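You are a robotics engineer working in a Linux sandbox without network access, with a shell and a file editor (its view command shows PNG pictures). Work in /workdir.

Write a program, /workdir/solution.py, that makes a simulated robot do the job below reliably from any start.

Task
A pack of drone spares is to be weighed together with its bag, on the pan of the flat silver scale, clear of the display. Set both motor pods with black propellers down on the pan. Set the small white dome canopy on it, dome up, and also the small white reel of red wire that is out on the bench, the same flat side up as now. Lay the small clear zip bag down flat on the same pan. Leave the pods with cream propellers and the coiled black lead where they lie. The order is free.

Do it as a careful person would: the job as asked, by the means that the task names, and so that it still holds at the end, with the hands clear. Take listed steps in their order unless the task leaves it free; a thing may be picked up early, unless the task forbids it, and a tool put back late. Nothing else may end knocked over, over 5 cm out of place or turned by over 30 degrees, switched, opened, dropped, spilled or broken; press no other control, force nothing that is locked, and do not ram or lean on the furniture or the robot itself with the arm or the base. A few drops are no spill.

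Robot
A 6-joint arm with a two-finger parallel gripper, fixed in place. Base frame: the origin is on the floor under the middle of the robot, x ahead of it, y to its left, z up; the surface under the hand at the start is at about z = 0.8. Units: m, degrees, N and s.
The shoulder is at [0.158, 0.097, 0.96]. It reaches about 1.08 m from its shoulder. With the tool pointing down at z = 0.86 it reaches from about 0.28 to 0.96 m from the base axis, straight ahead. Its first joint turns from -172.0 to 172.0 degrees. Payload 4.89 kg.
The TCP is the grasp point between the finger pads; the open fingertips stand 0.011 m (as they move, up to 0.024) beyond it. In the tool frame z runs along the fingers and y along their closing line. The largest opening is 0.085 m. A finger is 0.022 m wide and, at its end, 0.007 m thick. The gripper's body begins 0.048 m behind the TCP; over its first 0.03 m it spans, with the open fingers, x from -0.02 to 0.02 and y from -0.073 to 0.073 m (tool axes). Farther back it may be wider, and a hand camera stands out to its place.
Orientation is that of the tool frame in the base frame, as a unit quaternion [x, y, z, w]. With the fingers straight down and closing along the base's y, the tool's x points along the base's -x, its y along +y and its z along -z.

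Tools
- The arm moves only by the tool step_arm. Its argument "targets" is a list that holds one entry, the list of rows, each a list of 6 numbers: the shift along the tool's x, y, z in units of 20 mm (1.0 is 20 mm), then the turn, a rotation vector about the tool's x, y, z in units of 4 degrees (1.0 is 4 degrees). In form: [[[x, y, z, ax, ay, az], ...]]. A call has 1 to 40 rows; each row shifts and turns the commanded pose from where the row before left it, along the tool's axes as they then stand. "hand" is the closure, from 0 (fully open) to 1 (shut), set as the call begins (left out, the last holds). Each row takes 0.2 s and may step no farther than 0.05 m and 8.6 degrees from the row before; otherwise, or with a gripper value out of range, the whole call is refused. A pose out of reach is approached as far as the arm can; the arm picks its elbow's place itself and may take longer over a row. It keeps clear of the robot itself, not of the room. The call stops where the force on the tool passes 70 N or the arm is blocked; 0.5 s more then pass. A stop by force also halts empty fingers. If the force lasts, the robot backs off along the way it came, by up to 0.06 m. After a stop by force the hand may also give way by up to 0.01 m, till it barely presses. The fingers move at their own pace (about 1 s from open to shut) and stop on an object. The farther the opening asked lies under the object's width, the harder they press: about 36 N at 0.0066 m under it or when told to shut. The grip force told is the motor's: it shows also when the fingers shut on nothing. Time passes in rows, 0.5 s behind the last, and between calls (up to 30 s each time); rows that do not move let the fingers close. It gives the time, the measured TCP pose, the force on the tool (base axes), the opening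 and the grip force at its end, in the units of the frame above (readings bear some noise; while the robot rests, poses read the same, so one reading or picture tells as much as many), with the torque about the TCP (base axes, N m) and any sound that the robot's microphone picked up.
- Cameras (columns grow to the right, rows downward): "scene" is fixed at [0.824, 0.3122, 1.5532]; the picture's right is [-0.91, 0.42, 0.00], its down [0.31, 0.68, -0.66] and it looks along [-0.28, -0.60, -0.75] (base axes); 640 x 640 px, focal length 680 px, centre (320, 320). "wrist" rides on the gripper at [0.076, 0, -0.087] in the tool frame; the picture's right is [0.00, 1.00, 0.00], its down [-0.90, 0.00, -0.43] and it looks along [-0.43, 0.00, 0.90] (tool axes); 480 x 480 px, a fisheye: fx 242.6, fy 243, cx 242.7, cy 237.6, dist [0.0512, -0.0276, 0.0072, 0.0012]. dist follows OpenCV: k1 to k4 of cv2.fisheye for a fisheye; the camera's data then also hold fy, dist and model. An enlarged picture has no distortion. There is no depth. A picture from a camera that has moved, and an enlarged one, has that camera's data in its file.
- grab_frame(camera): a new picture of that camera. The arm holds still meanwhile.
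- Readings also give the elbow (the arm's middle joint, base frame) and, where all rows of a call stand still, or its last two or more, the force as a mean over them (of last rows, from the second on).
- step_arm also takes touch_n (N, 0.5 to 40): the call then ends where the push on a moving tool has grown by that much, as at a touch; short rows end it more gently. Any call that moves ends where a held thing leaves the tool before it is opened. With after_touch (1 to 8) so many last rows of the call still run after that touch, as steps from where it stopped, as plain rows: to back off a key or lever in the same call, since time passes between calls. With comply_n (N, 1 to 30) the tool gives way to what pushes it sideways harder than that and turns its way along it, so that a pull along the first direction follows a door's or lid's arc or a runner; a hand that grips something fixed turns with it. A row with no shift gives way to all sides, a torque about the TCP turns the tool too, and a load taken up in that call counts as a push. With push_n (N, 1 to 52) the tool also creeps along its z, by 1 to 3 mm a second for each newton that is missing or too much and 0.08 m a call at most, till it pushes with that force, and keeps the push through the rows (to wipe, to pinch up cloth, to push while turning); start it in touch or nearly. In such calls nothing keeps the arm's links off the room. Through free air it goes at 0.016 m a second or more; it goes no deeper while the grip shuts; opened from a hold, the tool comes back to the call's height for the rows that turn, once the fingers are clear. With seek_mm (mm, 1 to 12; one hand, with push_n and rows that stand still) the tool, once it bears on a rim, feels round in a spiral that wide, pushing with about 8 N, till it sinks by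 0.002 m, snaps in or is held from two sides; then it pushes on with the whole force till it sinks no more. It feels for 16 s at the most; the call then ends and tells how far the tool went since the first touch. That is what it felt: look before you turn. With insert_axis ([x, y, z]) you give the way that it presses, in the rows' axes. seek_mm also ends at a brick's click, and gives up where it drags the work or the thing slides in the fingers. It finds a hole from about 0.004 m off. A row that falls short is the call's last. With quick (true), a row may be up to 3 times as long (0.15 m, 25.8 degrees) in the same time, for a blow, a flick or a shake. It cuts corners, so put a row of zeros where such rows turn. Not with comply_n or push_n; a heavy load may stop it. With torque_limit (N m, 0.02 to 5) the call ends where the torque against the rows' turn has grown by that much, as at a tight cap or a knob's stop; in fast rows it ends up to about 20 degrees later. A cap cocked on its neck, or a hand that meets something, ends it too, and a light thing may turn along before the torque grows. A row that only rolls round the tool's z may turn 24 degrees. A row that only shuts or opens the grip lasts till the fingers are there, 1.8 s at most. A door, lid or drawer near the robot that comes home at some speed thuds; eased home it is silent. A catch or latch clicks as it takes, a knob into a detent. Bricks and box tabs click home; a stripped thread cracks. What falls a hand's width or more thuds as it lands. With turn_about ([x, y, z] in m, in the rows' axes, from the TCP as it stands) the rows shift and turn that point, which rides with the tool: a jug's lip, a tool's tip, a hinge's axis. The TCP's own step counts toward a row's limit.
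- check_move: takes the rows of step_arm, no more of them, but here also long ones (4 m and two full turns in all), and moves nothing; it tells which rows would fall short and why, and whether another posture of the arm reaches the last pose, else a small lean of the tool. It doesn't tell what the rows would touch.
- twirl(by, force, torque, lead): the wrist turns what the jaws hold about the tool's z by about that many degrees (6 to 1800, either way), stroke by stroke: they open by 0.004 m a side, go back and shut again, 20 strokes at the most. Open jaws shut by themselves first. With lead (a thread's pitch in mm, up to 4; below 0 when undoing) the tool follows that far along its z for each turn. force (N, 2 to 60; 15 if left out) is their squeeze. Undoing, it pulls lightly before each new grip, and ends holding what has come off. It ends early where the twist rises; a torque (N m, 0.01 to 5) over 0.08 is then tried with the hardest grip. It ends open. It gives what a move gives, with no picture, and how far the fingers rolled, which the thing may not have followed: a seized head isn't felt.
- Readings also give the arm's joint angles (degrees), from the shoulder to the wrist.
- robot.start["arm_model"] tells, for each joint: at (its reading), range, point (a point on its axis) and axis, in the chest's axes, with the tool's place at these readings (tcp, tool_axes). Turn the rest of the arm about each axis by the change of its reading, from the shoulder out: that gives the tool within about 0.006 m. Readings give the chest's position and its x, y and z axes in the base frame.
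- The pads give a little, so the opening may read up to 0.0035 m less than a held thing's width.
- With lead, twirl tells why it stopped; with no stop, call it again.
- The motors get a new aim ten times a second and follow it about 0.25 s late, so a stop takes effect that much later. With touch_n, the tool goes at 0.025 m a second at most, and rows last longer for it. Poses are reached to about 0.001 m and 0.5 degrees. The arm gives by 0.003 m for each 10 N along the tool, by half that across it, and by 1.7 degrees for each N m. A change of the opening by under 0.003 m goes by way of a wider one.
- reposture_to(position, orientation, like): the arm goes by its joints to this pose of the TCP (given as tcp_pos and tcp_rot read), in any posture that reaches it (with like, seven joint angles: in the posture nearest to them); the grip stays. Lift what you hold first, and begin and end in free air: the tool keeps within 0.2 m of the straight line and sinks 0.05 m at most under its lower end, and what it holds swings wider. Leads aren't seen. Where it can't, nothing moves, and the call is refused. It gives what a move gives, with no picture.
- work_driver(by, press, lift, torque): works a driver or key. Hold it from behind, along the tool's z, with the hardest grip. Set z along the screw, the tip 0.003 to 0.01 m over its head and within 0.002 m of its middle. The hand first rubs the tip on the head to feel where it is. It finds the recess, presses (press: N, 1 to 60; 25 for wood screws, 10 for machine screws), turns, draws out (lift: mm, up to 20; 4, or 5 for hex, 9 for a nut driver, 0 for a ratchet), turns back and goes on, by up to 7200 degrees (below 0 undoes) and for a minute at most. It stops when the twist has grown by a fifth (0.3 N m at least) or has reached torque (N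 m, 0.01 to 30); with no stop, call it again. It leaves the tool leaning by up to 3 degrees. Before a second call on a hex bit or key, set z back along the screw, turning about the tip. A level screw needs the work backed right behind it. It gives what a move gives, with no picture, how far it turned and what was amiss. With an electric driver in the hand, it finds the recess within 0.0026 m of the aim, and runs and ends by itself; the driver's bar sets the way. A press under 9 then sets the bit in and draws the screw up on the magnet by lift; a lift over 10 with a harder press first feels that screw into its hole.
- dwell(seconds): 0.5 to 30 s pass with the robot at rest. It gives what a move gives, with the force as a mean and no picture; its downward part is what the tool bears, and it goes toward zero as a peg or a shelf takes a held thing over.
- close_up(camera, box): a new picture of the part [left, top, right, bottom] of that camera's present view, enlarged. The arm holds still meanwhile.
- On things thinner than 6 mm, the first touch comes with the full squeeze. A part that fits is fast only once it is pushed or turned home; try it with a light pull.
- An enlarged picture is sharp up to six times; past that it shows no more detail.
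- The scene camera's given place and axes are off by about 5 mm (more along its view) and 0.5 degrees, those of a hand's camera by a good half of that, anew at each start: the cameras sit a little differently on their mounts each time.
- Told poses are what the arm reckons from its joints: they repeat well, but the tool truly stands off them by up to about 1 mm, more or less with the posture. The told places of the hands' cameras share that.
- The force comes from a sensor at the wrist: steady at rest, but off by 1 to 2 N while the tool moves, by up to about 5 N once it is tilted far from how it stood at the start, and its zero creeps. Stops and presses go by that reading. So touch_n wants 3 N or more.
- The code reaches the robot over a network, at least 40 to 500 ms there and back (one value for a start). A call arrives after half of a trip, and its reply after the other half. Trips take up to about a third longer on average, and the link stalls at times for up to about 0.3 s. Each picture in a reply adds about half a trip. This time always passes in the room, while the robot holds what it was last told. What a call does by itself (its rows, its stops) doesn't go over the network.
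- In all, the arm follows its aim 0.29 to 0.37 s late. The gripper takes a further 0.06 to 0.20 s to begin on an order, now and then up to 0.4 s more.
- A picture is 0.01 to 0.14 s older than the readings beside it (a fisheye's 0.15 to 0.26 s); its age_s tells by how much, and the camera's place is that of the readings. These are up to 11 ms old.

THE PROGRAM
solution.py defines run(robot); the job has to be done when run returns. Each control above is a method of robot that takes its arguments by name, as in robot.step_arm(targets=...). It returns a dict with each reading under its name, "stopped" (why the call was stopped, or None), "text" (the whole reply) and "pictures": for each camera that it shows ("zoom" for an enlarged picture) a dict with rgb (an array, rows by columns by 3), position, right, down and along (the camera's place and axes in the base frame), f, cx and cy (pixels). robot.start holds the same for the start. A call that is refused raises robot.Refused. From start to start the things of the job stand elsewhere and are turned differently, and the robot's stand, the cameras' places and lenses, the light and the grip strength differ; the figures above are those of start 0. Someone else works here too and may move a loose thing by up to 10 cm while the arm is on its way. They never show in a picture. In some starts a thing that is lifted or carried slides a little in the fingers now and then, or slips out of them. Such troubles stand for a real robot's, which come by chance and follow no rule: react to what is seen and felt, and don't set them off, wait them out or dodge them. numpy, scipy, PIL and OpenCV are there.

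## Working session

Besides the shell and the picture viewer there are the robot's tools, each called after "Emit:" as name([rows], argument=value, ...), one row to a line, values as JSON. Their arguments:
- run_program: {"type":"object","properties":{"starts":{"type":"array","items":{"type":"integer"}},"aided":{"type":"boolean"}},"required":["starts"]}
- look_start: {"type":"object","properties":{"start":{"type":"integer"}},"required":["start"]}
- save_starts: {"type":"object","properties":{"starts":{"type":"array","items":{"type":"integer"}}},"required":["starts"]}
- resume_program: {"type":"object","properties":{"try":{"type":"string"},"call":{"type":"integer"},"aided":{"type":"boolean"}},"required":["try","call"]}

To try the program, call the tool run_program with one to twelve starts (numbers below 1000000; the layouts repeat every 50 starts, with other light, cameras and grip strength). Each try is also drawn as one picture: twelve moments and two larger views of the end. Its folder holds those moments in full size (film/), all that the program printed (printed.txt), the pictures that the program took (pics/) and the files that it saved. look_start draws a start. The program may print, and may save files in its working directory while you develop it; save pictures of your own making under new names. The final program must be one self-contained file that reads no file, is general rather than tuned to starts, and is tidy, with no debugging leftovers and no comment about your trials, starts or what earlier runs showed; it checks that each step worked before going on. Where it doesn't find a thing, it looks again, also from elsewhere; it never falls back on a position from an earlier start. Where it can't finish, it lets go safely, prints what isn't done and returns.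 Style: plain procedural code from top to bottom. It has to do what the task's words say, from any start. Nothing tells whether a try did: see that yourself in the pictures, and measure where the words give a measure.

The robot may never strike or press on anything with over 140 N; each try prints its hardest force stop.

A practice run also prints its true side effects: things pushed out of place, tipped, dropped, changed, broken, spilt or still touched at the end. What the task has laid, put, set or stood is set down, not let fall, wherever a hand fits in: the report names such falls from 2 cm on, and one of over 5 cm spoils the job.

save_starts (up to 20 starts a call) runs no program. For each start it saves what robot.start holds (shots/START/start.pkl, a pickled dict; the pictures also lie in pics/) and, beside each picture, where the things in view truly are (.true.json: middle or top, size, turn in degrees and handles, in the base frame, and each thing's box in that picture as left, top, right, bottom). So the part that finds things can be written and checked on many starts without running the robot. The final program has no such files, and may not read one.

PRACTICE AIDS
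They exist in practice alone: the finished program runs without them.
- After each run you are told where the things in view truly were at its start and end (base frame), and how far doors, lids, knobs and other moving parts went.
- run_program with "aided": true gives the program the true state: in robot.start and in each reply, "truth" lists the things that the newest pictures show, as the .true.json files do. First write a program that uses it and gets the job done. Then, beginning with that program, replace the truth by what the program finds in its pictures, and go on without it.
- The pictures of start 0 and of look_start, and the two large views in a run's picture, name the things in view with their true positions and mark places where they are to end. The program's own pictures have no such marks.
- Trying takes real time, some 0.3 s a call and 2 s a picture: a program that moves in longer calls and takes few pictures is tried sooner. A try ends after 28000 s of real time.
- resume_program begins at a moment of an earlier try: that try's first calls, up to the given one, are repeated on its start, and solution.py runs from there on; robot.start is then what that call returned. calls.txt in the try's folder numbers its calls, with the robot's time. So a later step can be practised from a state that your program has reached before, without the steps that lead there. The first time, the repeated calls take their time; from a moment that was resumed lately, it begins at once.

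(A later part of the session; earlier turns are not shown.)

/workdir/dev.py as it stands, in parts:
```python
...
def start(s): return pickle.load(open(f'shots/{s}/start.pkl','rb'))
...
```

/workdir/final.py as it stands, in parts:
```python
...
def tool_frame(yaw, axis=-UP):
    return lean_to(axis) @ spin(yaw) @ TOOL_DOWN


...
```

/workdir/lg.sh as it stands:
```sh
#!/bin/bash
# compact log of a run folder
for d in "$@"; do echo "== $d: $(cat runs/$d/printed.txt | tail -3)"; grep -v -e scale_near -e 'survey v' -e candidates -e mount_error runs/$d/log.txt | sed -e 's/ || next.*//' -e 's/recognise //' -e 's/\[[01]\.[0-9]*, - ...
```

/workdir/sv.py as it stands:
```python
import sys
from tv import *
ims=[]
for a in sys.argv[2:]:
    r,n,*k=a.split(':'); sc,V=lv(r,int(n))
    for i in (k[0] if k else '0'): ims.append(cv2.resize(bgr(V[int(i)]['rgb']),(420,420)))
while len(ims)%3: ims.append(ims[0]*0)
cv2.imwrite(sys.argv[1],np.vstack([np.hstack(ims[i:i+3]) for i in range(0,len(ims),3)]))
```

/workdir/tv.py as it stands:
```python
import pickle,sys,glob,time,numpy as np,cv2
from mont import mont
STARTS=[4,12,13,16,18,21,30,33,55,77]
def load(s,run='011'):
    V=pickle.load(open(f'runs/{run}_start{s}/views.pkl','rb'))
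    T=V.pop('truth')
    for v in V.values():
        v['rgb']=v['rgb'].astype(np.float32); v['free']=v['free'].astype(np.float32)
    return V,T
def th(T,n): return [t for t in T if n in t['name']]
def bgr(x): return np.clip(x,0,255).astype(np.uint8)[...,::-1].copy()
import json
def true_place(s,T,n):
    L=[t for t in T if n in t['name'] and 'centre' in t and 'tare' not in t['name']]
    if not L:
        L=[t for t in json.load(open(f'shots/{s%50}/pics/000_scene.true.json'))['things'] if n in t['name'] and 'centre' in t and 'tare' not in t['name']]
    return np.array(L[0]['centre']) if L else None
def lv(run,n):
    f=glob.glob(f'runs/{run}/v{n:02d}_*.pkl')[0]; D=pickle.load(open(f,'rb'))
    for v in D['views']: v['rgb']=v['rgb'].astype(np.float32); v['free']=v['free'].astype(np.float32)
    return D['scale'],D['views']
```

```bash
cd /workdir && ./lg.sh 017_start5 017_start18 017_start30 017_start7 017_start8 017_start9 | cut -c1-420; ls runs/017_start13 runs/017_start4 2>&1 | head -30
```

```text
== 017_start5: All five things are on the pan.

[ 58.5] v02 zip bag: fit 0.69 like 0.98 pan [-12, 184] yaw -5.1 /  yaw -50 lean 0 turn 95 / f 9.1 / pinch gap 0.0015 grip 3 / f 5.4 / carry gap 0.0015 grip 3 / transfer zip bag [0.589, -0.224, 0.824] (0.97, 0.832)
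[105.3] v03 zip bag: fit 0.54 like 0.89 pan [-37, 26] yaw -86.1
[126.2] v04 wire reel: fit 0.98 like 1.00 pan [-123, -257]
[143.0] low_way v05 15 15 12 6 6 6 6 6 6 6 6 6 6 6 6 28 28 28 24 24 24 24 24 24 24 24 /  yaw 70 lean 0 turn 20 / f 3.6 / close_on False gap 0.0339 grip 0 / transfer wire reel [0.509, -0.56, 0.811] 0
[177.4] v06 wire reel: fit 0.98 like 1.00 pan [-119, -310]
[184.4] v07 wire reel: fit 0.98 like 1.00 pan [-119, -310]
[206.2] low_way v08 6 6 6 6 6 6 6 6 6 6 6 6 6 6 6 6 6 6 6 6 6 6 6 28 28 28 24 24 24 24 24 /  yaw 70 lean 0 turn 20 / f 3.1 / close_on gap 0.0435 grip 26 / step STOPPED stopped in row 31: the force on the tool changed by as much as was asked; the commanded pose now lies on the row's line, as far along as the tool got at [0.5683, -0.325, 0.8478] gap 0.0432 / carry False gap 0.0432 grip 26 / f 47.9 / transfer wire reel 
[256.9] v09 wire reel: fit 0.97 like 1.00 pan [-60, -76]
[267.6] low_way v10 35 35 35 35 35 /  yaw -70 lean 0 turn -20 / f 3.2 / close_on gap 0.0432 grip 26 / f 4.8 / carry gap 0.0432 grip 25 / transfer wire reel [0.582, -0.301, 0.829] 0
[308.0] v11 wire reel: fit 0.96 like 1.00 pan [-46, -51]
[328.2] v12 canopy: fit 0.98 like 1.00 pan [241, 112]
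[353.5] low_way v13 10 10 6 6 6 6 6 6 11 11 11 6 6 28 28 28 24 24 24 24 24 24 24 24 24 24 24 24 24 /  yaw -60 lean 0 turn 60 / f 3.7 / close_on gap 0.0453 grip 25 / f 4.9 / carry gap 0.0447 grip 23 / transfer drone can [0.646, -0.25, 0.827] 0
[406.7] v14 canopy: fit 0.94 like 1.00 pan [19, 1]
[428.8] v15 black pod: fit 0.72 like 0.87 pan [272, 177] hd -96 up [0.78, -0.62, -0.09] /  yaw -6 lean 5 turn 96 / nf -1.3 / close_on gap 0.0027 grip 21 / f 2.9 / carry gap 0.0027 grip 21 / transfer black ant [0.677, -0.292, 0.836] 95 ; black ant [0.839, -0.034, 0.821] 91
[476.8] v16 black pod: fit 0.76 like 0.93 pan [46, -34] hd -0 up [0.78, -0.62, -0.1]
[496.4] v17 black pod: fit 0.77 like 0.93 pan [205, 227] hd 18 up [0.75, -0.66, -0.02] /  yaw -72 lean 1 turn -18 / nf 0.6 / close_on gap 0.0033 grip 22 / f 4.0 / carry gap 0.0033 grip 21 / transfer black ant [0.677, -0.292, 0.836] 95 ; black ant [0.674, -0.223, 0.839] 95
[542.8] v18 black pod: fit 0.72 like 0.97 pan [43, 39] hd -0 up [0.78, -0.62, -0.07]
[560.5] v19 zip bag: fit 0.47 like 0.87 pan [-38, 26] yaw -86.1
[572.1] v20 wire reel: fit 0.96 like 1.00 pan [-45, -51]
[581.0] v21 canopy: fit 0.93 like 1.00 pan [18, 1]
[589.5] v22 black pod: fit 0.76 like 0.93 pan [46, -34] hd -1 up [0.77, -0.63, -0.08]
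[598.8] v23 black pod: fit 0.72 like 0.97 pan [42, 39] hd 0 up [0.78, -0.62, -0.09]
== 017_start18: All five things are on the pan.

[ 52.4] v02 zip bag: fit 0.67 like 0.97 pan [-12, 184] yaw -5.6 /  yaw -51 lean 0 turn 96 / f 8.7 / pinch gap 0.0015 grip 14 / f 5.2 / carry gap 0.0012 grip 14 / transfer zip bag [0.534, -0.229, 0.824] (0.97, 0.832)
[ 94.9] v03 zip bag: fit 0.61 like 0.94 pan [-44, 21] yaw -82.6
[114.0] v04 wire reel: fit 0.98 like 1.00 pan [8, -226]
[127.5] low_way v05 6 6 6 6 6 6 6 6 6 6 6 6 6 6 28 28 28 24 24 24 24 24 /  yaw 60 lean 0 turn 30 / f 3.1 / close_on gap 0.0435 grip 42 / f 5.4 / carry gap 0.0435 grip 42 / transfer wire reel [0.533, -0.301, 0.829] 0
[170.8] v06 wire reel: fit 0.98 like 1.00 pan [-45, -52]
[187.3] v07 canopy: fit 0.96 like 1.00 pan [341, 129]
[203.8] low_way v08 6 6 6 6 6 6 8 8 8 6 6 6 6 6 6 6 6 6 11 11 11 11 11 11 11 6 6 28 28 28 28 24 24 24 24 24 24 24 24 24 /  yaw 0 lean 20 turn -0 / f 2.7 / close_on gap 0.0467 grip 37 / f 4.7 / carry gap 0.0467 grip 38 / transfer drone can [0.594, -0.252, 0.827] 0
[258.5] v09 canopy: fit 0.95 like 1.00 pan [18, -2]
[278.2] v10 black pod: fit 0.73 like 0.91 pan [272, 177] hd -96 up [0.79, -0.61, -0.1] /  yaw -6 lean 6 turn 96 / nf -0.6 / close_on gap 0.0032 grip 38 / f 4.2 / carry gap 0.0032 grip 37 / transfer black ant [0.621, -0.297, 0.836] 95 ; black ant [0.789, -0.034, 0.821] 91
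[319.6] v11 black pod: fit 0.75 like 0.97 pan [40, -39] hd 1 up [0.76, -0.64, -0.08]
[329.8] v12 black pod: 
[362.7] v14 black pod: fit 0.78 like 0.91 pan [205, 227] hd 19 up [0.75, -0.66, -0.04] /  yaw -71 lean 2 turn -18 / nf -0.8 / close_on gap 0.0032 grip 38 / f 4.7 / carry gap 0.0027 grip 38 / transfer black ant [0.621, -0.297, 0.836] 95 ; black ant [0.623, -0.222, 0.839] 95
[407.8] v15 black pod: fit 0.70 like 0.96 pan [42, 40] hd -0 up [0.78, -0.62, -0.08]
[423.9] v16 zip bag: fit 0.52 like 0.95 pan [-43, 20] yaw -82.4
[434.7] v17 wire reel: fit 0.97 like 1.00 pan [-44, -52]
[442.3] v18 canopy: fit 0.94 like 1.00 pan [17, -3]
[449.5] v19 black pod: fit 0.74 like 0.97 pan [40, -39] hd 0 up [0.77, -0.64, -0.06]
[456.3] v20 black pod: fit 0.72 like 0.97 pan [42, 40] hd -1 up [0.77, -0.64, -0.09]
== 017_start30: All five things are on the pan.

[ 65.7] v02 zip bag: fit 0.66 like 0.97 pan [-11, 184] yaw -5.3 /  yaw -50 lean 0 turn 95 / f 9.0 / pinch gap 0.0016 grip 12 / f 5.1 / carry gap 0.0016 grip 12 / transfer zip bag [0.638, -0.278, 0.825] (0.96, 0.835)
[116.4] v03 zip bag: fit 0.60 like 0.99 pan [-38, 21] yaw -84.6
[138.4] v04 wire reel: fit 0.98 like 1.00 pan [-32, -333]
[164.1] low_way v05 12 12 6 6 6 6 6 6 6 6 6 6 6 6 6 6 6 6 6 6 6 6 6 6 6 28 28 28 24 24 24 24 24 /  yaw -80 lean 0 turn -10 / f 3.4 / close_on False gap 0.0352 grip 0 / transfer wire reel [0.632, -0.552, 0.811] 0
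[204.2] v06 wire reel: 
[219.1] v07 wire reel: fit 0.98 like 1.00 pan [-45, -252]
[239.6] low_way v08 12 12 6 6 6 6 6 6 6 6 6 6 6 6 6 6 28 28 28 24 24 24 24 24 /  yaw -80 lean 0 turn -10 / f 3.4 / close_on gap 0.0436 grip 42 / f 6.9 / carry gap 0.0436 grip 42 / transfer wire reel [0.633, -0.351, 0.829] 0
[294.9] v09 wire reel: fit 0.97 like 1.00 pan [-44, -51]
[315.9] v10 canopy: fit 0.98 like 1.00 pan [67, 142]
[334.5] low_way v11 6 6 28 28 28 28 24 24 24 24 24 24 24 24 24 24 24 24 /  yaw 0 lean 0 turn 0 / f 3.7 / close_on gap 0.0468 grip 37 / f 4.8 / carry gap 0.0468 grip 38 / transfer drone can [0.696, -0.301, 0.827] 0
[384.0] v12 canopy: fit 0.96 like 1.00 pan [18, 0]
[405.1] v13 black pod: fit 0.82 like 0.97 pan [273, 177] hd -96 up [0.79, -0.61, -0.12] | fit 0.80 like 0.91 pan [206, 227] hd 19 up [0.79, -0.61, -0.04] /  yaw -6 lean 7 turn 96 / nf 0.7 / close_on gap 0.0032 grip 38 / carry False gap 0.0032 grip 38 / f 44.5 / transfer black ant [0.94, -0.125, 0.818] 95 ; black ant [0.889, -0.084, 0.821] 91
[450.0] v14 black pod: fit 0.83 like 0.96 pan [271, 178] hd -96 up [0.78, -0.61, -0.09] /  yaw -6 lean 5 turn 96 / nf 0.2 / close_on gap 0.0032 grip 38 / carry False gap 0.0032 grip 38 / f 44.2 / transfer black ant [0.939, -0.124, 0.818] 95 ; black ant [0.888, -0.084, 0.821] 91
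[494.6] v15 black pod: fit 0.83 like 0.93 pan [270, 179] hd -96 up [0.76, -0.64, -0.1] /  yaw -6 lean 6 turn 96 / nf -0.5 / close_on gap 0.0032 grip 38 / carry False gap 0.0032 grip 38 / f 45.1 / transfer black ant [0.939, -0.123, 0.818] 95 ; black ant [0.888, -0.084, 0.821] 91
[540.9] v16 black pod: fit 0.83 like 0.98 pan [270, 180] hd -97 up [0.81, -0.58, -0.12] /  yaw -7 lean 7 turn 97 / nf -0.2 / close_on gap 0.0029 grip 37 / carry False gap 0.0029 grip 38 / f 43.1 / transfer black ant [0.938, -0.122, 0.818] 95 ; black ant [0.888, -0.084, 0.821] 91
[585.7] v17 black pod: fit 0.81 like 0.91 pan [270, 180] hd -99 up [0.76, -0.65, -0.05] /  yaw -9 lean 3 turn 99 / nf -0.2 / close_on gap 0.0032 grip 38 / carry False gap 0.0032 grip 38 / f 46.4 / transfer black ant [0.938, -0.12, 0.818] 95 ; black ant [0.888, -0.084, 0.821] 91
[632.0] v18 black pod: fit 0.79 like 0.87 pan [269, 183] hd -99 up [0.79, -0.61, -0.09] /  yaw -9 lean 5 turn 99 / nf 1.1 / close_on gap 0.0032 grip 38 / carry False gap 0.0032 grip 37 / f 45.9 / transfer black ant [0.936, -0.119, 0.818] 95 ; black ant [0.888, -0.084, 0.821] 91
[679.2] v19 black pod: fit 0.81 like 0.89 pan [268, 183] hd -101 up [0.79, -0.61, -0.07] /  yaw -11 lean 4 turn 101 / nf 0.6 / close_on gap 0.0032 grip 38 / f 4.7 / carry gap 0.0032 grip 38 / transfer black ant [0.723, -0.347, 0.836] 95 ; black ant [0.888, -0.084, 0.821] 91
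[729.8] v20 black pod: fit 0.81 like 0.97 pan [43, -39] hd -1 up [0.77, -0.63, -0.07]
[750.0] v21 black pod: fit 0.80 like 0.93 pan [204, 227] hd 18 up [0.75, -0.66, -0.02] /  yaw -72 lean 1 turn -18 / nf -1.3 / close_on gap 0.0032 grip 38 / f 5.0 / carry gap 0.0029 grip 39 / transfer black ant [0.723, -0.347, 0.836] 95 ; black ant [0.723, -0.271, 0.839] 95
[802.7] v22 black pod: fit 0.79 like 0.97 pan [42, 40] hd 0 up [0.77, -0.63, -0.08]
[824.9] v23 zip bag: fit 0.53 like 0.93 pan [-38, 21] yaw -84.5
[838.2] v24 wire reel: fit 0.97 like 1.00 pan [-43, -51]
[848.6] v25 canopy: fit 0.95 like 1.00 pan [19, 0]
[858.4] v26 black pod: fit 0.80 like 0.97 pan [42, -39] hd -1 up [0.77, -0.63, -0.08]
[867.7] v27 black pod: fit 0.78 like 0.97 pan [43, 41] hd -1 up [0.77, -0.64, -0.08]
== 017_start7: All five things are on the pan.

[ 68.8] v02 zip bag: fit 0.69 like 0.97 pan [-11, 183] yaw -5.5 /  yaw -50 lean 0 turn 95 / f 8.8 / pinch gap 0.0017 grip 2 / f 5.4 / carry gap 0.0017 grip 3 / transfer zip bag [0.59, -0.171, 0.823] (0.95, 0.831)
[120.9] v03 zip bag: fit 0.54 like 0.93 pan [-37, 28] yaw -88.9
[145.2] v04 wire reel: fit 0.97 like 1.00 pan [-3, -305]
[171.0] low_way v05 12 12 12 6 6 6 6 6 6 6 6 6 6 6 6 6 6 6 6 6 6 6 28 28 28 24 24 24 24 24 /  yaw 80 lean 0 turn 10 / f 2.9 / close_on gap 0.0428 grip 20 / f 9.0 / carry gap 0.0432 grip 20 / transfer wire reel [0.581, -0.251, 0.829] 0
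[226.0] v06 wire reel: fit 0.96 like 1.00 pan [-46, -52]
[247.9] v07 canopy: fit 0.97 like 1.00 pan [241, 111]
[272.2] low_way v08 6 6 6 6 6 6 11 11 11 11 11 11 11 11 28 28 28 24 24 24 24 24 24 24 24 24 24 24 24 /  yaw -70 lean 0 turn 70 / f 3.3 / close_on gap 0.0469 grip 19 / f 4.8 / carry gap 0.0469 grip 18 / transfer drone can [0.647, -0.197, 0.827] 0
[325.8] v09 canopy: fit 0.95 like 1.00 pan [20, 3]
[347.8] v10 black pod: fit 0.82 like 0.89 pan [274, 175] hd -98 up [0.77, -0.63, -0.07] /  yaw -8 lean 4 turn 98 / nf 1.4 / close_on gap 0.0031 grip 16 / f 3.8 / carry gap 0.0031 grip 16 / transfer black ant [0.671, -0.243, 0.836] 95 ; black ant [0.839, 0.016, 0.821] 91
[398.9] v11 black pod: fit 0.84 like 0.97 pan [41, -36] hd 0 up [0.77, -0.64, -0.09]
[421.0] v12 black pod: fit 0.81 like 0.96 pan [205, 226] hd 19 up [0.75, -0.66, -0.05] /  yaw -71 lean 3 turn -19 / nf -0.9 / close_on gap 0.0031 grip 16 / f 4.8 / carry gap 0.0027 grip 17 / transfer black ant [0.671, -0.243, 0.836] 95 ; black ant [0.674, -0.171, 0.839] 95
[473.5] v13 black pod: fit 0.80 like 0.96 pan [44, 40] hd -1 up [0.77, -0.63, -0.08]
[492.4] v14 zip bag: fit 0.45 like 0.77 pan [-37, 33] yaw -88.9 / f 3.9 / slide_bag done / transfer zip bag [0.589, -0.179, 0.823] (0.95, 0.839)
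[525.2] v15 zip bag: fit 0.53 like 0.92 pan [-39, 20] yaw -89.0
[539.1] v16 wire reel: fit 0.96 like 1.00 pan [-47, -51]
[549.3] v17 canopy: fit 0.95 like 1.00 pan [19, 4]
[559.4] v18 black pod: fit 0.84 like 0.97 pan [40, -35] hd 0 up [0.78, -0.62, -0.1]
[569.2] v19 black pod: fit 0.80 like 0.96 pan [42, 41] hd 1 up [0.76, -0.64, -0.09]
== 017_start8: All five things are on the pan.

[ 52.4] v02 zip bag: fit 0.67 like 0.94 pan [-12, 184] yaw -5.0 /  yaw -50 lean 0 turn 95 / f 9.5 / f 9.4 / pinch gap 0.0016 grip 4 / f 5.3 / carry gap 0.0016 grip 4 / transfer zip bag [0.541, -0.176, 0.825] (0.9, 0.84)
[105.7] v03 zip bag: fit 0.46 like 0.95 pan [-36, 25] yaw -79.7
[122.5] v04 wire reel: fit 0.97 like 1.00 pan [-2, -207]
[136.7] low_way v05 17 17 6 6 6 6 6 6 6 6 6 6 28 28 28 24 24 24 24 24 /  yaw -70 lean 0 turn -20 / f 3.9 / close_on False gap 0.0355 grip 1 / transfer wire reel [0.555, -0.353, 0.811] 0
[169.1] v06 wire reel: 
[180.1] v07 wire reel: fit 0.98 like 1.00 pan [-23, -153]
[191.1] low_way v08 15 15 6 6 6 28 28 28 24 83 108 110 110 /  yaw -90 lean 0 turn 0 / f 3.7 / close_on gap 0.0432 grip 25 / f 6.1 / carry gap 0.0432 grip 24 / transfer wire reel [0.533, -0.252, 0.829] 0
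[241.9] v09 wire reel: fit 0.94 like 1.00 pan [-44, -52]
[260.0] v10 canopy: fit 0.97 like 1.00 pan [241, 112]
[278.2] low_way v11 6 6 6 6 6 6 6 6 11 11 11 11 16 28 28 28 24 24 24 24 24 24 24 24 24 24 24 24 24 /  yaw -70 lean 0 turn 70 / f 3.8 / close_on gap 0.0467 grip 22 / f 5.0 / carry gap 0.0467 grip 22 / transfer drone can [0.598, -0.198, 0.827] 0
[329.6] v12 canopy: fit 0.94 like 1.00 pan [20, 3]
[348.9] v13 black pod: fit 0.81 like 0.97 pan [272, 177] hd -97 up [0.79, -0.61, -0.09] /  yaw -7 lean 5 turn 97 / nf 0.6 / close_on gap 0.0029 grip 20 / f 3.6 / carry gap 0.0029 grip 20 / transfer black ant [0.624, -0.245, 0.836] 95 ; black ant [0.789, 0.016, 0.821] 91
[396.1] v14 black pod: fit 0.83 like 0.97 pan [44, -37] hd -1 up [0.78, -0.63, -0.06]
[415.0] v15 black pod: fit 0.83 like 1.00 pan [205, 227] hd 19 up [0.75, -0.66, -0.04] /  yaw -71 lean 2 turn -19 / nf -0.4 / close_on gap 0.0032 grip 20 / f 5.1 / carry gap 0.0029 grip 20 / transfer black ant [0.624, -0.245, 0.836] 95 ; black ant [0.626, -0.17, 0.839] 95
[458.6] v16 black pod: fit 0.80 like 0.97 pan [45, 42] hd -1 up [0.77, -0.63, -0.1]
[476.6] v17 zip bag: fit 0.39 like 0.88 pan [-36, 25] yaw -80.0
[486.7] v18 wire reel: fit 0.96 like 1.00 pan [-44, -51]
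[494.8] v19 canopy: fit 0.93 like 1.00 pan [20, 3]
[502.6] v20 black pod: fit 0.82 like 0.97 pan [43, -37] hd -0 up [0.78, -0.63, -0.07]
[510.4] v21 black pod: fit 0.79 like 0.97 pan [45, 41] hd -0 up [0.77, -0.63, -0.09]
== 017_start9: All five things are on the pan.

[ 48.0] v02 zip bag: fit 0.67 like 0.97 pan [-13, 184] yaw -5.8 /  yaw -51 lean 0 turn 95 / f 9.4 / pinch gap 0.0016 grip 28 / f 5.3 / carry gap 0.0012 grip 28 / transfer zip bag [0.584, -0.175, 0.824] (0.96, 0.834)
[ 85.6] v03 zip bag: fit 0.58 like 0.94 pan [-43, 24] yaw -85.4
[104.2] v04 wire reel: fit 0.96 like 1.00 pan [43, -210]
[116.5] low_way v05 20 20 10 6 6 6 6 6 6 6 6 6 6 6 28 28 28 24 24 24 24 24 /  yaw 70 lean 0 turn 19 / f 4.3 / close_on gap 0.0436 grip 27 / f 4.7 / carry gap 0.0436 grip 27 / transfer wire reel [0.58, -0.251, 0.829] 0
[159.4] v06 wire reel: fit 0.94 like 1.00 pan [-47, -51]
[174.4] v07 canopy: fit 0.97 like 1.00 pan [241, 113]
[191.4] low_way v08 6 6 6 6 6 11 11 11 11 11 11 11 11 11 6 6 6 28 28 28 24 24 24 24 24 24 24 24 24 /  yaw -70 lean 0 turn 70 / f 4.4 / close_on gap 0.0467 grip 24 / f 4.9 / carry gap 0.0467 grip 25 / transfer drone can [0.644, -0.201, 0.827] 0
[235.1] v09 canopy: fit 0.95 like 1.00 pan [17, 0]
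[253.4] v10 black pod: fit 0.78 like 0.96 pan [272, 178] hd -97 up [0.77, -0.63, -0.09] /  yaw -7 lean 5 turn 97 / nf -0.6 / close_on gap 0.0032 grip 23 / f 4.4 / carry gap 0.0027 grip 23 / transfer black ant [0.668, -0.245, 0.836] 95 ; black ant [0.839, 0.016, 0.821] 91
[291.1] v11 black pod: fit 0.75 like 0.97 pan [38, -37] hd -1 up [0.78, -0.62, -0.11]
[311.1] v12 black pod: fit 0.76 like 0.98 pan [203, 228] hd 19 up [0.74, -0.67, -0.05] /  yaw -71 lean 3 turn -20 / nf 0.9 / close_on gap 0.0032 grip 23 / f 3.7 / carry gap 0.0032 grip 23 / transfer black ant [0.668, -0.245, 0.836] 95 ; black ant [0.673, -0.173, 0.839] 95
[351.7] v13 black pod: fit 0.72 like 0.97 pan [43, 39] hd -1 up [0.78, -0.62, -0.09]
[366.9] v14 zip bag: fit 0.49 like 0.96 pan [-43, 24] yaw -85.4
[376.5] v15 wire reel: fit 0.95 like 1.00 pan [-47, -51]
[383.2] v16 canopy: fit 0.95 like 1.00 pan [17, 0]
[390.0] v17 black pod: fit 0.78 like 0.97 pan [37, -38] hd 0 up [0.77, -0.63, -0.11]
[396.4] v18 black pod: fit 0.76 like 0.97 pan [42, 39] hd -0 up [0.77, -0.64, -0.09]
runs/017_start13:
log.txt
pics
printed.txt
solution.py
v01_survey.pkl
v02_zipbag.pkl
v03_zipbag.pkl
v04_wirereel.pkl
v05_way.pkl
v06_wirereel.pkl
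v07_canopy.pkl
v08_way.pkl
v09_canopy.pkl

runs/017_start4:
log.txt
pics
printed.txt
solution.py
v01_survey.pkl
v02_zipbag.pkl
v03_zipbag.pkl
v04_zipbag.pkl
v05_zipbag.pkl
```

```bash
cd /workdir && ./lg.sh 017_start13 017_start4 | cut -c1-420; cat runs/017_start13/printed.txt runs/017_start4/printed.txt; grep -n -i -e short -e reach runs/017_start30/calls.txt | head; sed -n 1,3p runs/017_start30/calls.txt; awk '$2>425 && $2<445' runs/017_start30/calls.txt | cut -c1-300 | head -20; nproc; free -g
```

```text
== 017_start13: 

[ 51.2] v02 zip bag: fit 0.64 like 0.97 pan [-13, 184] yaw -5.3 /  yaw -50 lean 0 turn 95 / f 9.0 / f 9.1 / pinch gap 0.0015 grip 5 / f 5.1 / carry gap 0.0015 grip 5 / transfer zip bag [0.586, -0.226, 0.825] (0.93, 0.834)
[107.2] v03 zip bag: fit 0.58 like 0.99 pan [-41, 23] yaw -84.4
[124.5] v04 wire reel: fit 0.98 like 1.00 pan [-45, -296]
[145.3] low_way v05 10 10 6 6 6 6 6 6 6 6 6 6 6 6 6 6 6 6 6 6 6 6 28 28 28 24 24 24 24 /  yaw 70 lean 0 turn 20 / f 3.3 / close_on gap 0.0432 grip 20 / f 5.3 / carry gap 0.0432 grip 19 / transfer wire reel [0.581, -0.301, 0.829] 0
[194.7] v06 wire reel: fit 0.98 like 1.00 pan [-46, -51]
[212.3] v07 canopy: fit 0.97 like 1.00 pan [337, 144]
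[229.6] low_way v08 13 13 6 6 6 6 6 6 6 6 11 11 11 11 11 11 11 6 6 11 11 11 11 11 11 11 11 28 28 34 34 29 29 29 29 29 29 24 24 24 /  yaw 0 lean 20 turn -0 / f 3.3 / close_on gap 0.0467 grip 19 / step STOPPED stopped in row 17: the force on the tool changed by as much as was asked; the commanded pose now lies on the row's line, as far along as the tool got at [0.8643, -0.18, 0.8358] gap 0.0372 / carry False gap 0.0372
[264.1] v09 canopy: fit 0.96 like 1.00 pan [249, 73]
== 017_start4: 

[ 58.7] v02 zip bag: fit 0.68 like 0.98 pan [-12, 183] yaw -5.4 /  yaw -50 lean 0 turn 95 / f 8.8 / pinch gap 0.0016 grip 7 / step STOPPED stopped in row 20: the held thing left the tool;  at [0.6091, -0.1654, 0.8825] gap 0.0000 / carry False gap 0.0000 grip 0 / transfer zip bag [0.591, -0.13, 0.81] (0.96, 0.826)
[ 97.0] v03 zip bag: fit 0.53 like 0.94 pan [-87, 118] yaw 71.4 /  yaw -64 lean 0 turn -161 / f 8.8 / f 8.6 / f 8.6 / pinch gap 0.0012 grip 33 / f 5.5 / carry gap 0.0008 grip 32 / transfer zip bag [0.65, -0.233, 0.827] (0.91, 0.837)
[172.8] v04 zip bag: fit 0.54 like 0.80 pan [-25, 17] yaw 69.8 / f 4.1 / slide_bag done / transfer zip bag [0.638, -0.227, 0.824] (0.9, 0.832)
[200.9] v05 zip bag: fit 0.50 like 0.86 pan [-39, 25] yaw 86.6
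1 2.6 s step_arm
2 3.0 s close_up
3 3.8 s close_up
195 425.1 s step_arm
196 427.2 s step_arm
197 431.1 s step_arm
198 432.9 s step_arm
199 435.3 s step_arm
200 438.4 s step_arm
201 439.0 s grab_frame
202 440.8 s step_arm
203 442.9 s step_arm
204 443.5 s close_up
2
               total        used        free      shared  buff/cache   available
Mem:               3           0           3           0           0           3
Swap:              0           0           0
```

```bash
cd /workdir && (dmesg 2>&1 | tail -5); cat /sys/fs/cgroup/memory.events /sys/fs/cgroup/memory.peak /sys/fs/cgroup/memory.max 2>&1; df -h /workdir | tail -1; /usr/bin/time -v python3 t17.py 016_start4:5:c 2>&1 | grep -e Maximum -e 016; ls -la --time-style=full-iso runs/017_start13/log.txt runs/017_start4/log.txt runs/017_start9/log.txt runs/017_start5/log.txt runs/017_start13/solution.py
```

```text
bash: line 93: dmesg: command not found
cat: /sys/fs/cgroup/memory.events: No such file or directory
cat: /sys/fs/cgroup/memory.peak: No such file or directory
cat: /sys/fs/cgroup/memory.max: No such file or directory
/dev/vda        252G  4.7G   77G   6% /
-rw-r--r-- 1 agent agent  2938 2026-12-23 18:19:32.018019871 +0000 runs/017_start13/log.txt
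-rw-r--r-- 1 agent agent 54321 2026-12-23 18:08:12.344584424 +0000 runs/017_start13/solution.py
-rw-r--r-- 1 agent agent  1857 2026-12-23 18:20:11.552476672 +0000 runs/017_start4/log.txt
-rw-r--r-- 1 agent agent  6513 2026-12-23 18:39:40.916424157 +0000 runs/017_start5/log.txt
-rw-r--r-- 1 agent agent  5029 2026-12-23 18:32:47.920442704 +0000 runs/017_start9/log.txt
```

```bash
cd /workdir && python3 sv.py v/a.png 017_start4:3:012 017_start4:4:0 017_start4:5:0 017_start13:9:0
```

```text
(no output)
```

View /workdir/v/a.png

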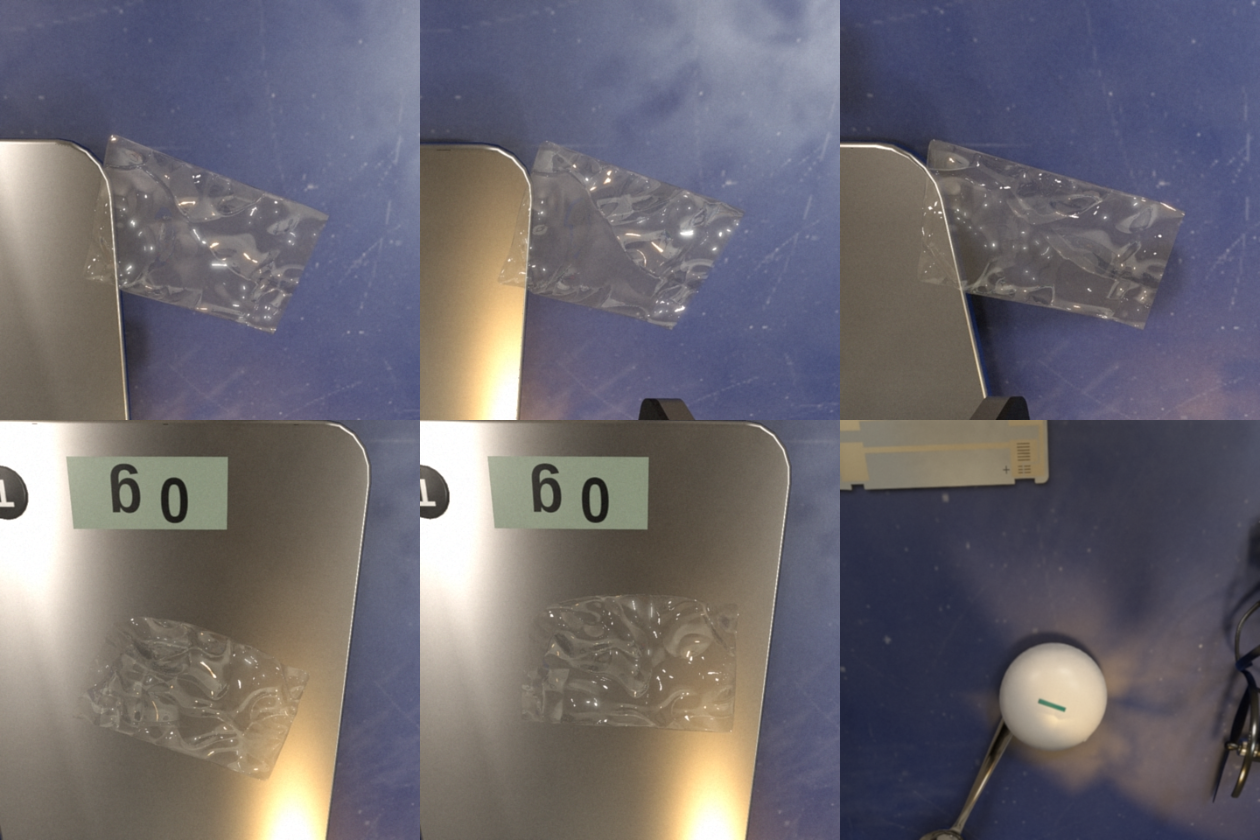

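```bash
cd /workdir && cat > t20.py <<'EOF'
import pickle,numpy as np
from final import *
S=pickle.load(open('shots/0/start.pkl','rb')); M=S['arm_model']; print(M, S['chest position'])
at0=np.array(M['at']);P=np.array(M['point']);A=np.array(M['axis']);R=np.array(M['range'])
def fk(q):
    p=np.array(M['tcp']);F=np.array(M['tool_axes']).T
    for i in reversed(range(len(q))):
        r=Rotation.from_rotvec(A[i]*np.radians(q[i]-at0[i])).as_matrix(); p=r@(p-P[i])+P[i]; F=r@F
    return p+S['chest position'],F
free=[i for i in range(len(at0)) if R[i][1]-R[i][0]>1]
def ik(p,F):
    def full(x):
        q=at0.copy(); q[free]=x; return q
    def e(x):
        a,G=fk(full(x)); return np.r_[a-p,Rotation.from_matrix(G@F.T).as_rotvec()*1.0]
    r=least_squares(e,at0[free],bounds=(R[free,0],R[free,1])); return np.linalg.norm(r.fun),r.x
print(fk(at0))
for y in (-.126,-.3,0):
  for z in (.84,.87,.91,.95):
    for x in np.arange(.9,1.05,.004):
        if ik(np.array([x,y,z]),tool_frame(0))[0]>2e-4: break
    print(y,z,round(x,3), round(np.hypot(x-P[0][0],y-P[0][1]),3), ik(np.array([x,y,z]),tool_frame(0))[1].round(0))
EOF
python3 t20.py
```

```text
{'at': [-45.11, 8.43, 0.0, 96.71, 105.14, 90.02, -45.07], 'range': [[-170.0, 170.0], [-95.0, 112.0], [0.0, 0.0], [2.0, 164.0], [-66.0, 273.0], [-170.0, 170.0], [-175.0, 175.0]], 'point': [[0.06, 0.0, 0.0], [0.1578, 0.0974, 0.0], [0.1578, 0.0974, 0.0], [0.109, -0.0392, 0.4204], [0.376, -0.3073, 0.318], [0.466, -0.2177, 0.318], [0.5365, -0.2886, 0.218]], 'axis': [[0.0, 0.0, 1.0], [0.7085, 0.7057, 0.0], [0.0, 0.0, 0.0], [0.7085, 0.7057, 0.0], [-0.7085, -0.7057, 0.0], [-0.7057, 0.7085, 0.0], [-0.0002, -0.0002, -1.0]], 'slides': [False, False, False, False, False, False, False], 'tcp': [0.5365, -0.2886, 0.076], 'tool_axes': [[-1.0, 0.0007, 0.0002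], [0.0007, 1.0, -0.0002], [-0.0002, -0.0002, -1.0]]} [-0.0, 0.0001, 0.96]
(array([ 0.5365, -0.2885,  1.036 ]), array([[-1.e+00,  7.e-04, -2.e-04],
       [ 7.e-04,  1.e+00, -2.e-04],
       [ 2.e-04, -2.e-04, -1.e+00]]))
-0.126 0.84 0.972 0.921 [-16.  80.   2.  83.  90. -16.]
-0.126 0.87 0.964 0.913 [-16.  78.   2.  80.  90. -16.]
-0.126 0.91 0.956 0.905 [-17.  75.   2.  77.  90. -17.]
-0.126 0.95 0.948 0.897 [-17.  73.   2.  75.  90. -17.]
-0.3 0.84 0.928 0.918 [-27.  80.   2.  82.  90. -27.]
-0.3 0.87 0.924 0.915 [-28.  78.   2.  80.  90. -28.]
-0.3 0.91 0.916 0.907 [-28.  75.   2.  78.  90. -28.]
-0.3 0.95 0.904 0.896 [-28.  73.   2.  75.  90. -28.]
0 0.84 0.98 0.92 [-8. 80.  2. 83. 90. -8.]
0 0.87 0.976 0.916 [-8. 78.  2. 80. 90. -8.]
0 0.91 0.968 0.908 [-9. 76.  2. 78. 90. -9.]
0 0.95 0.956 0.896 [-9. 73.  2. 75. 90. -9.]
```

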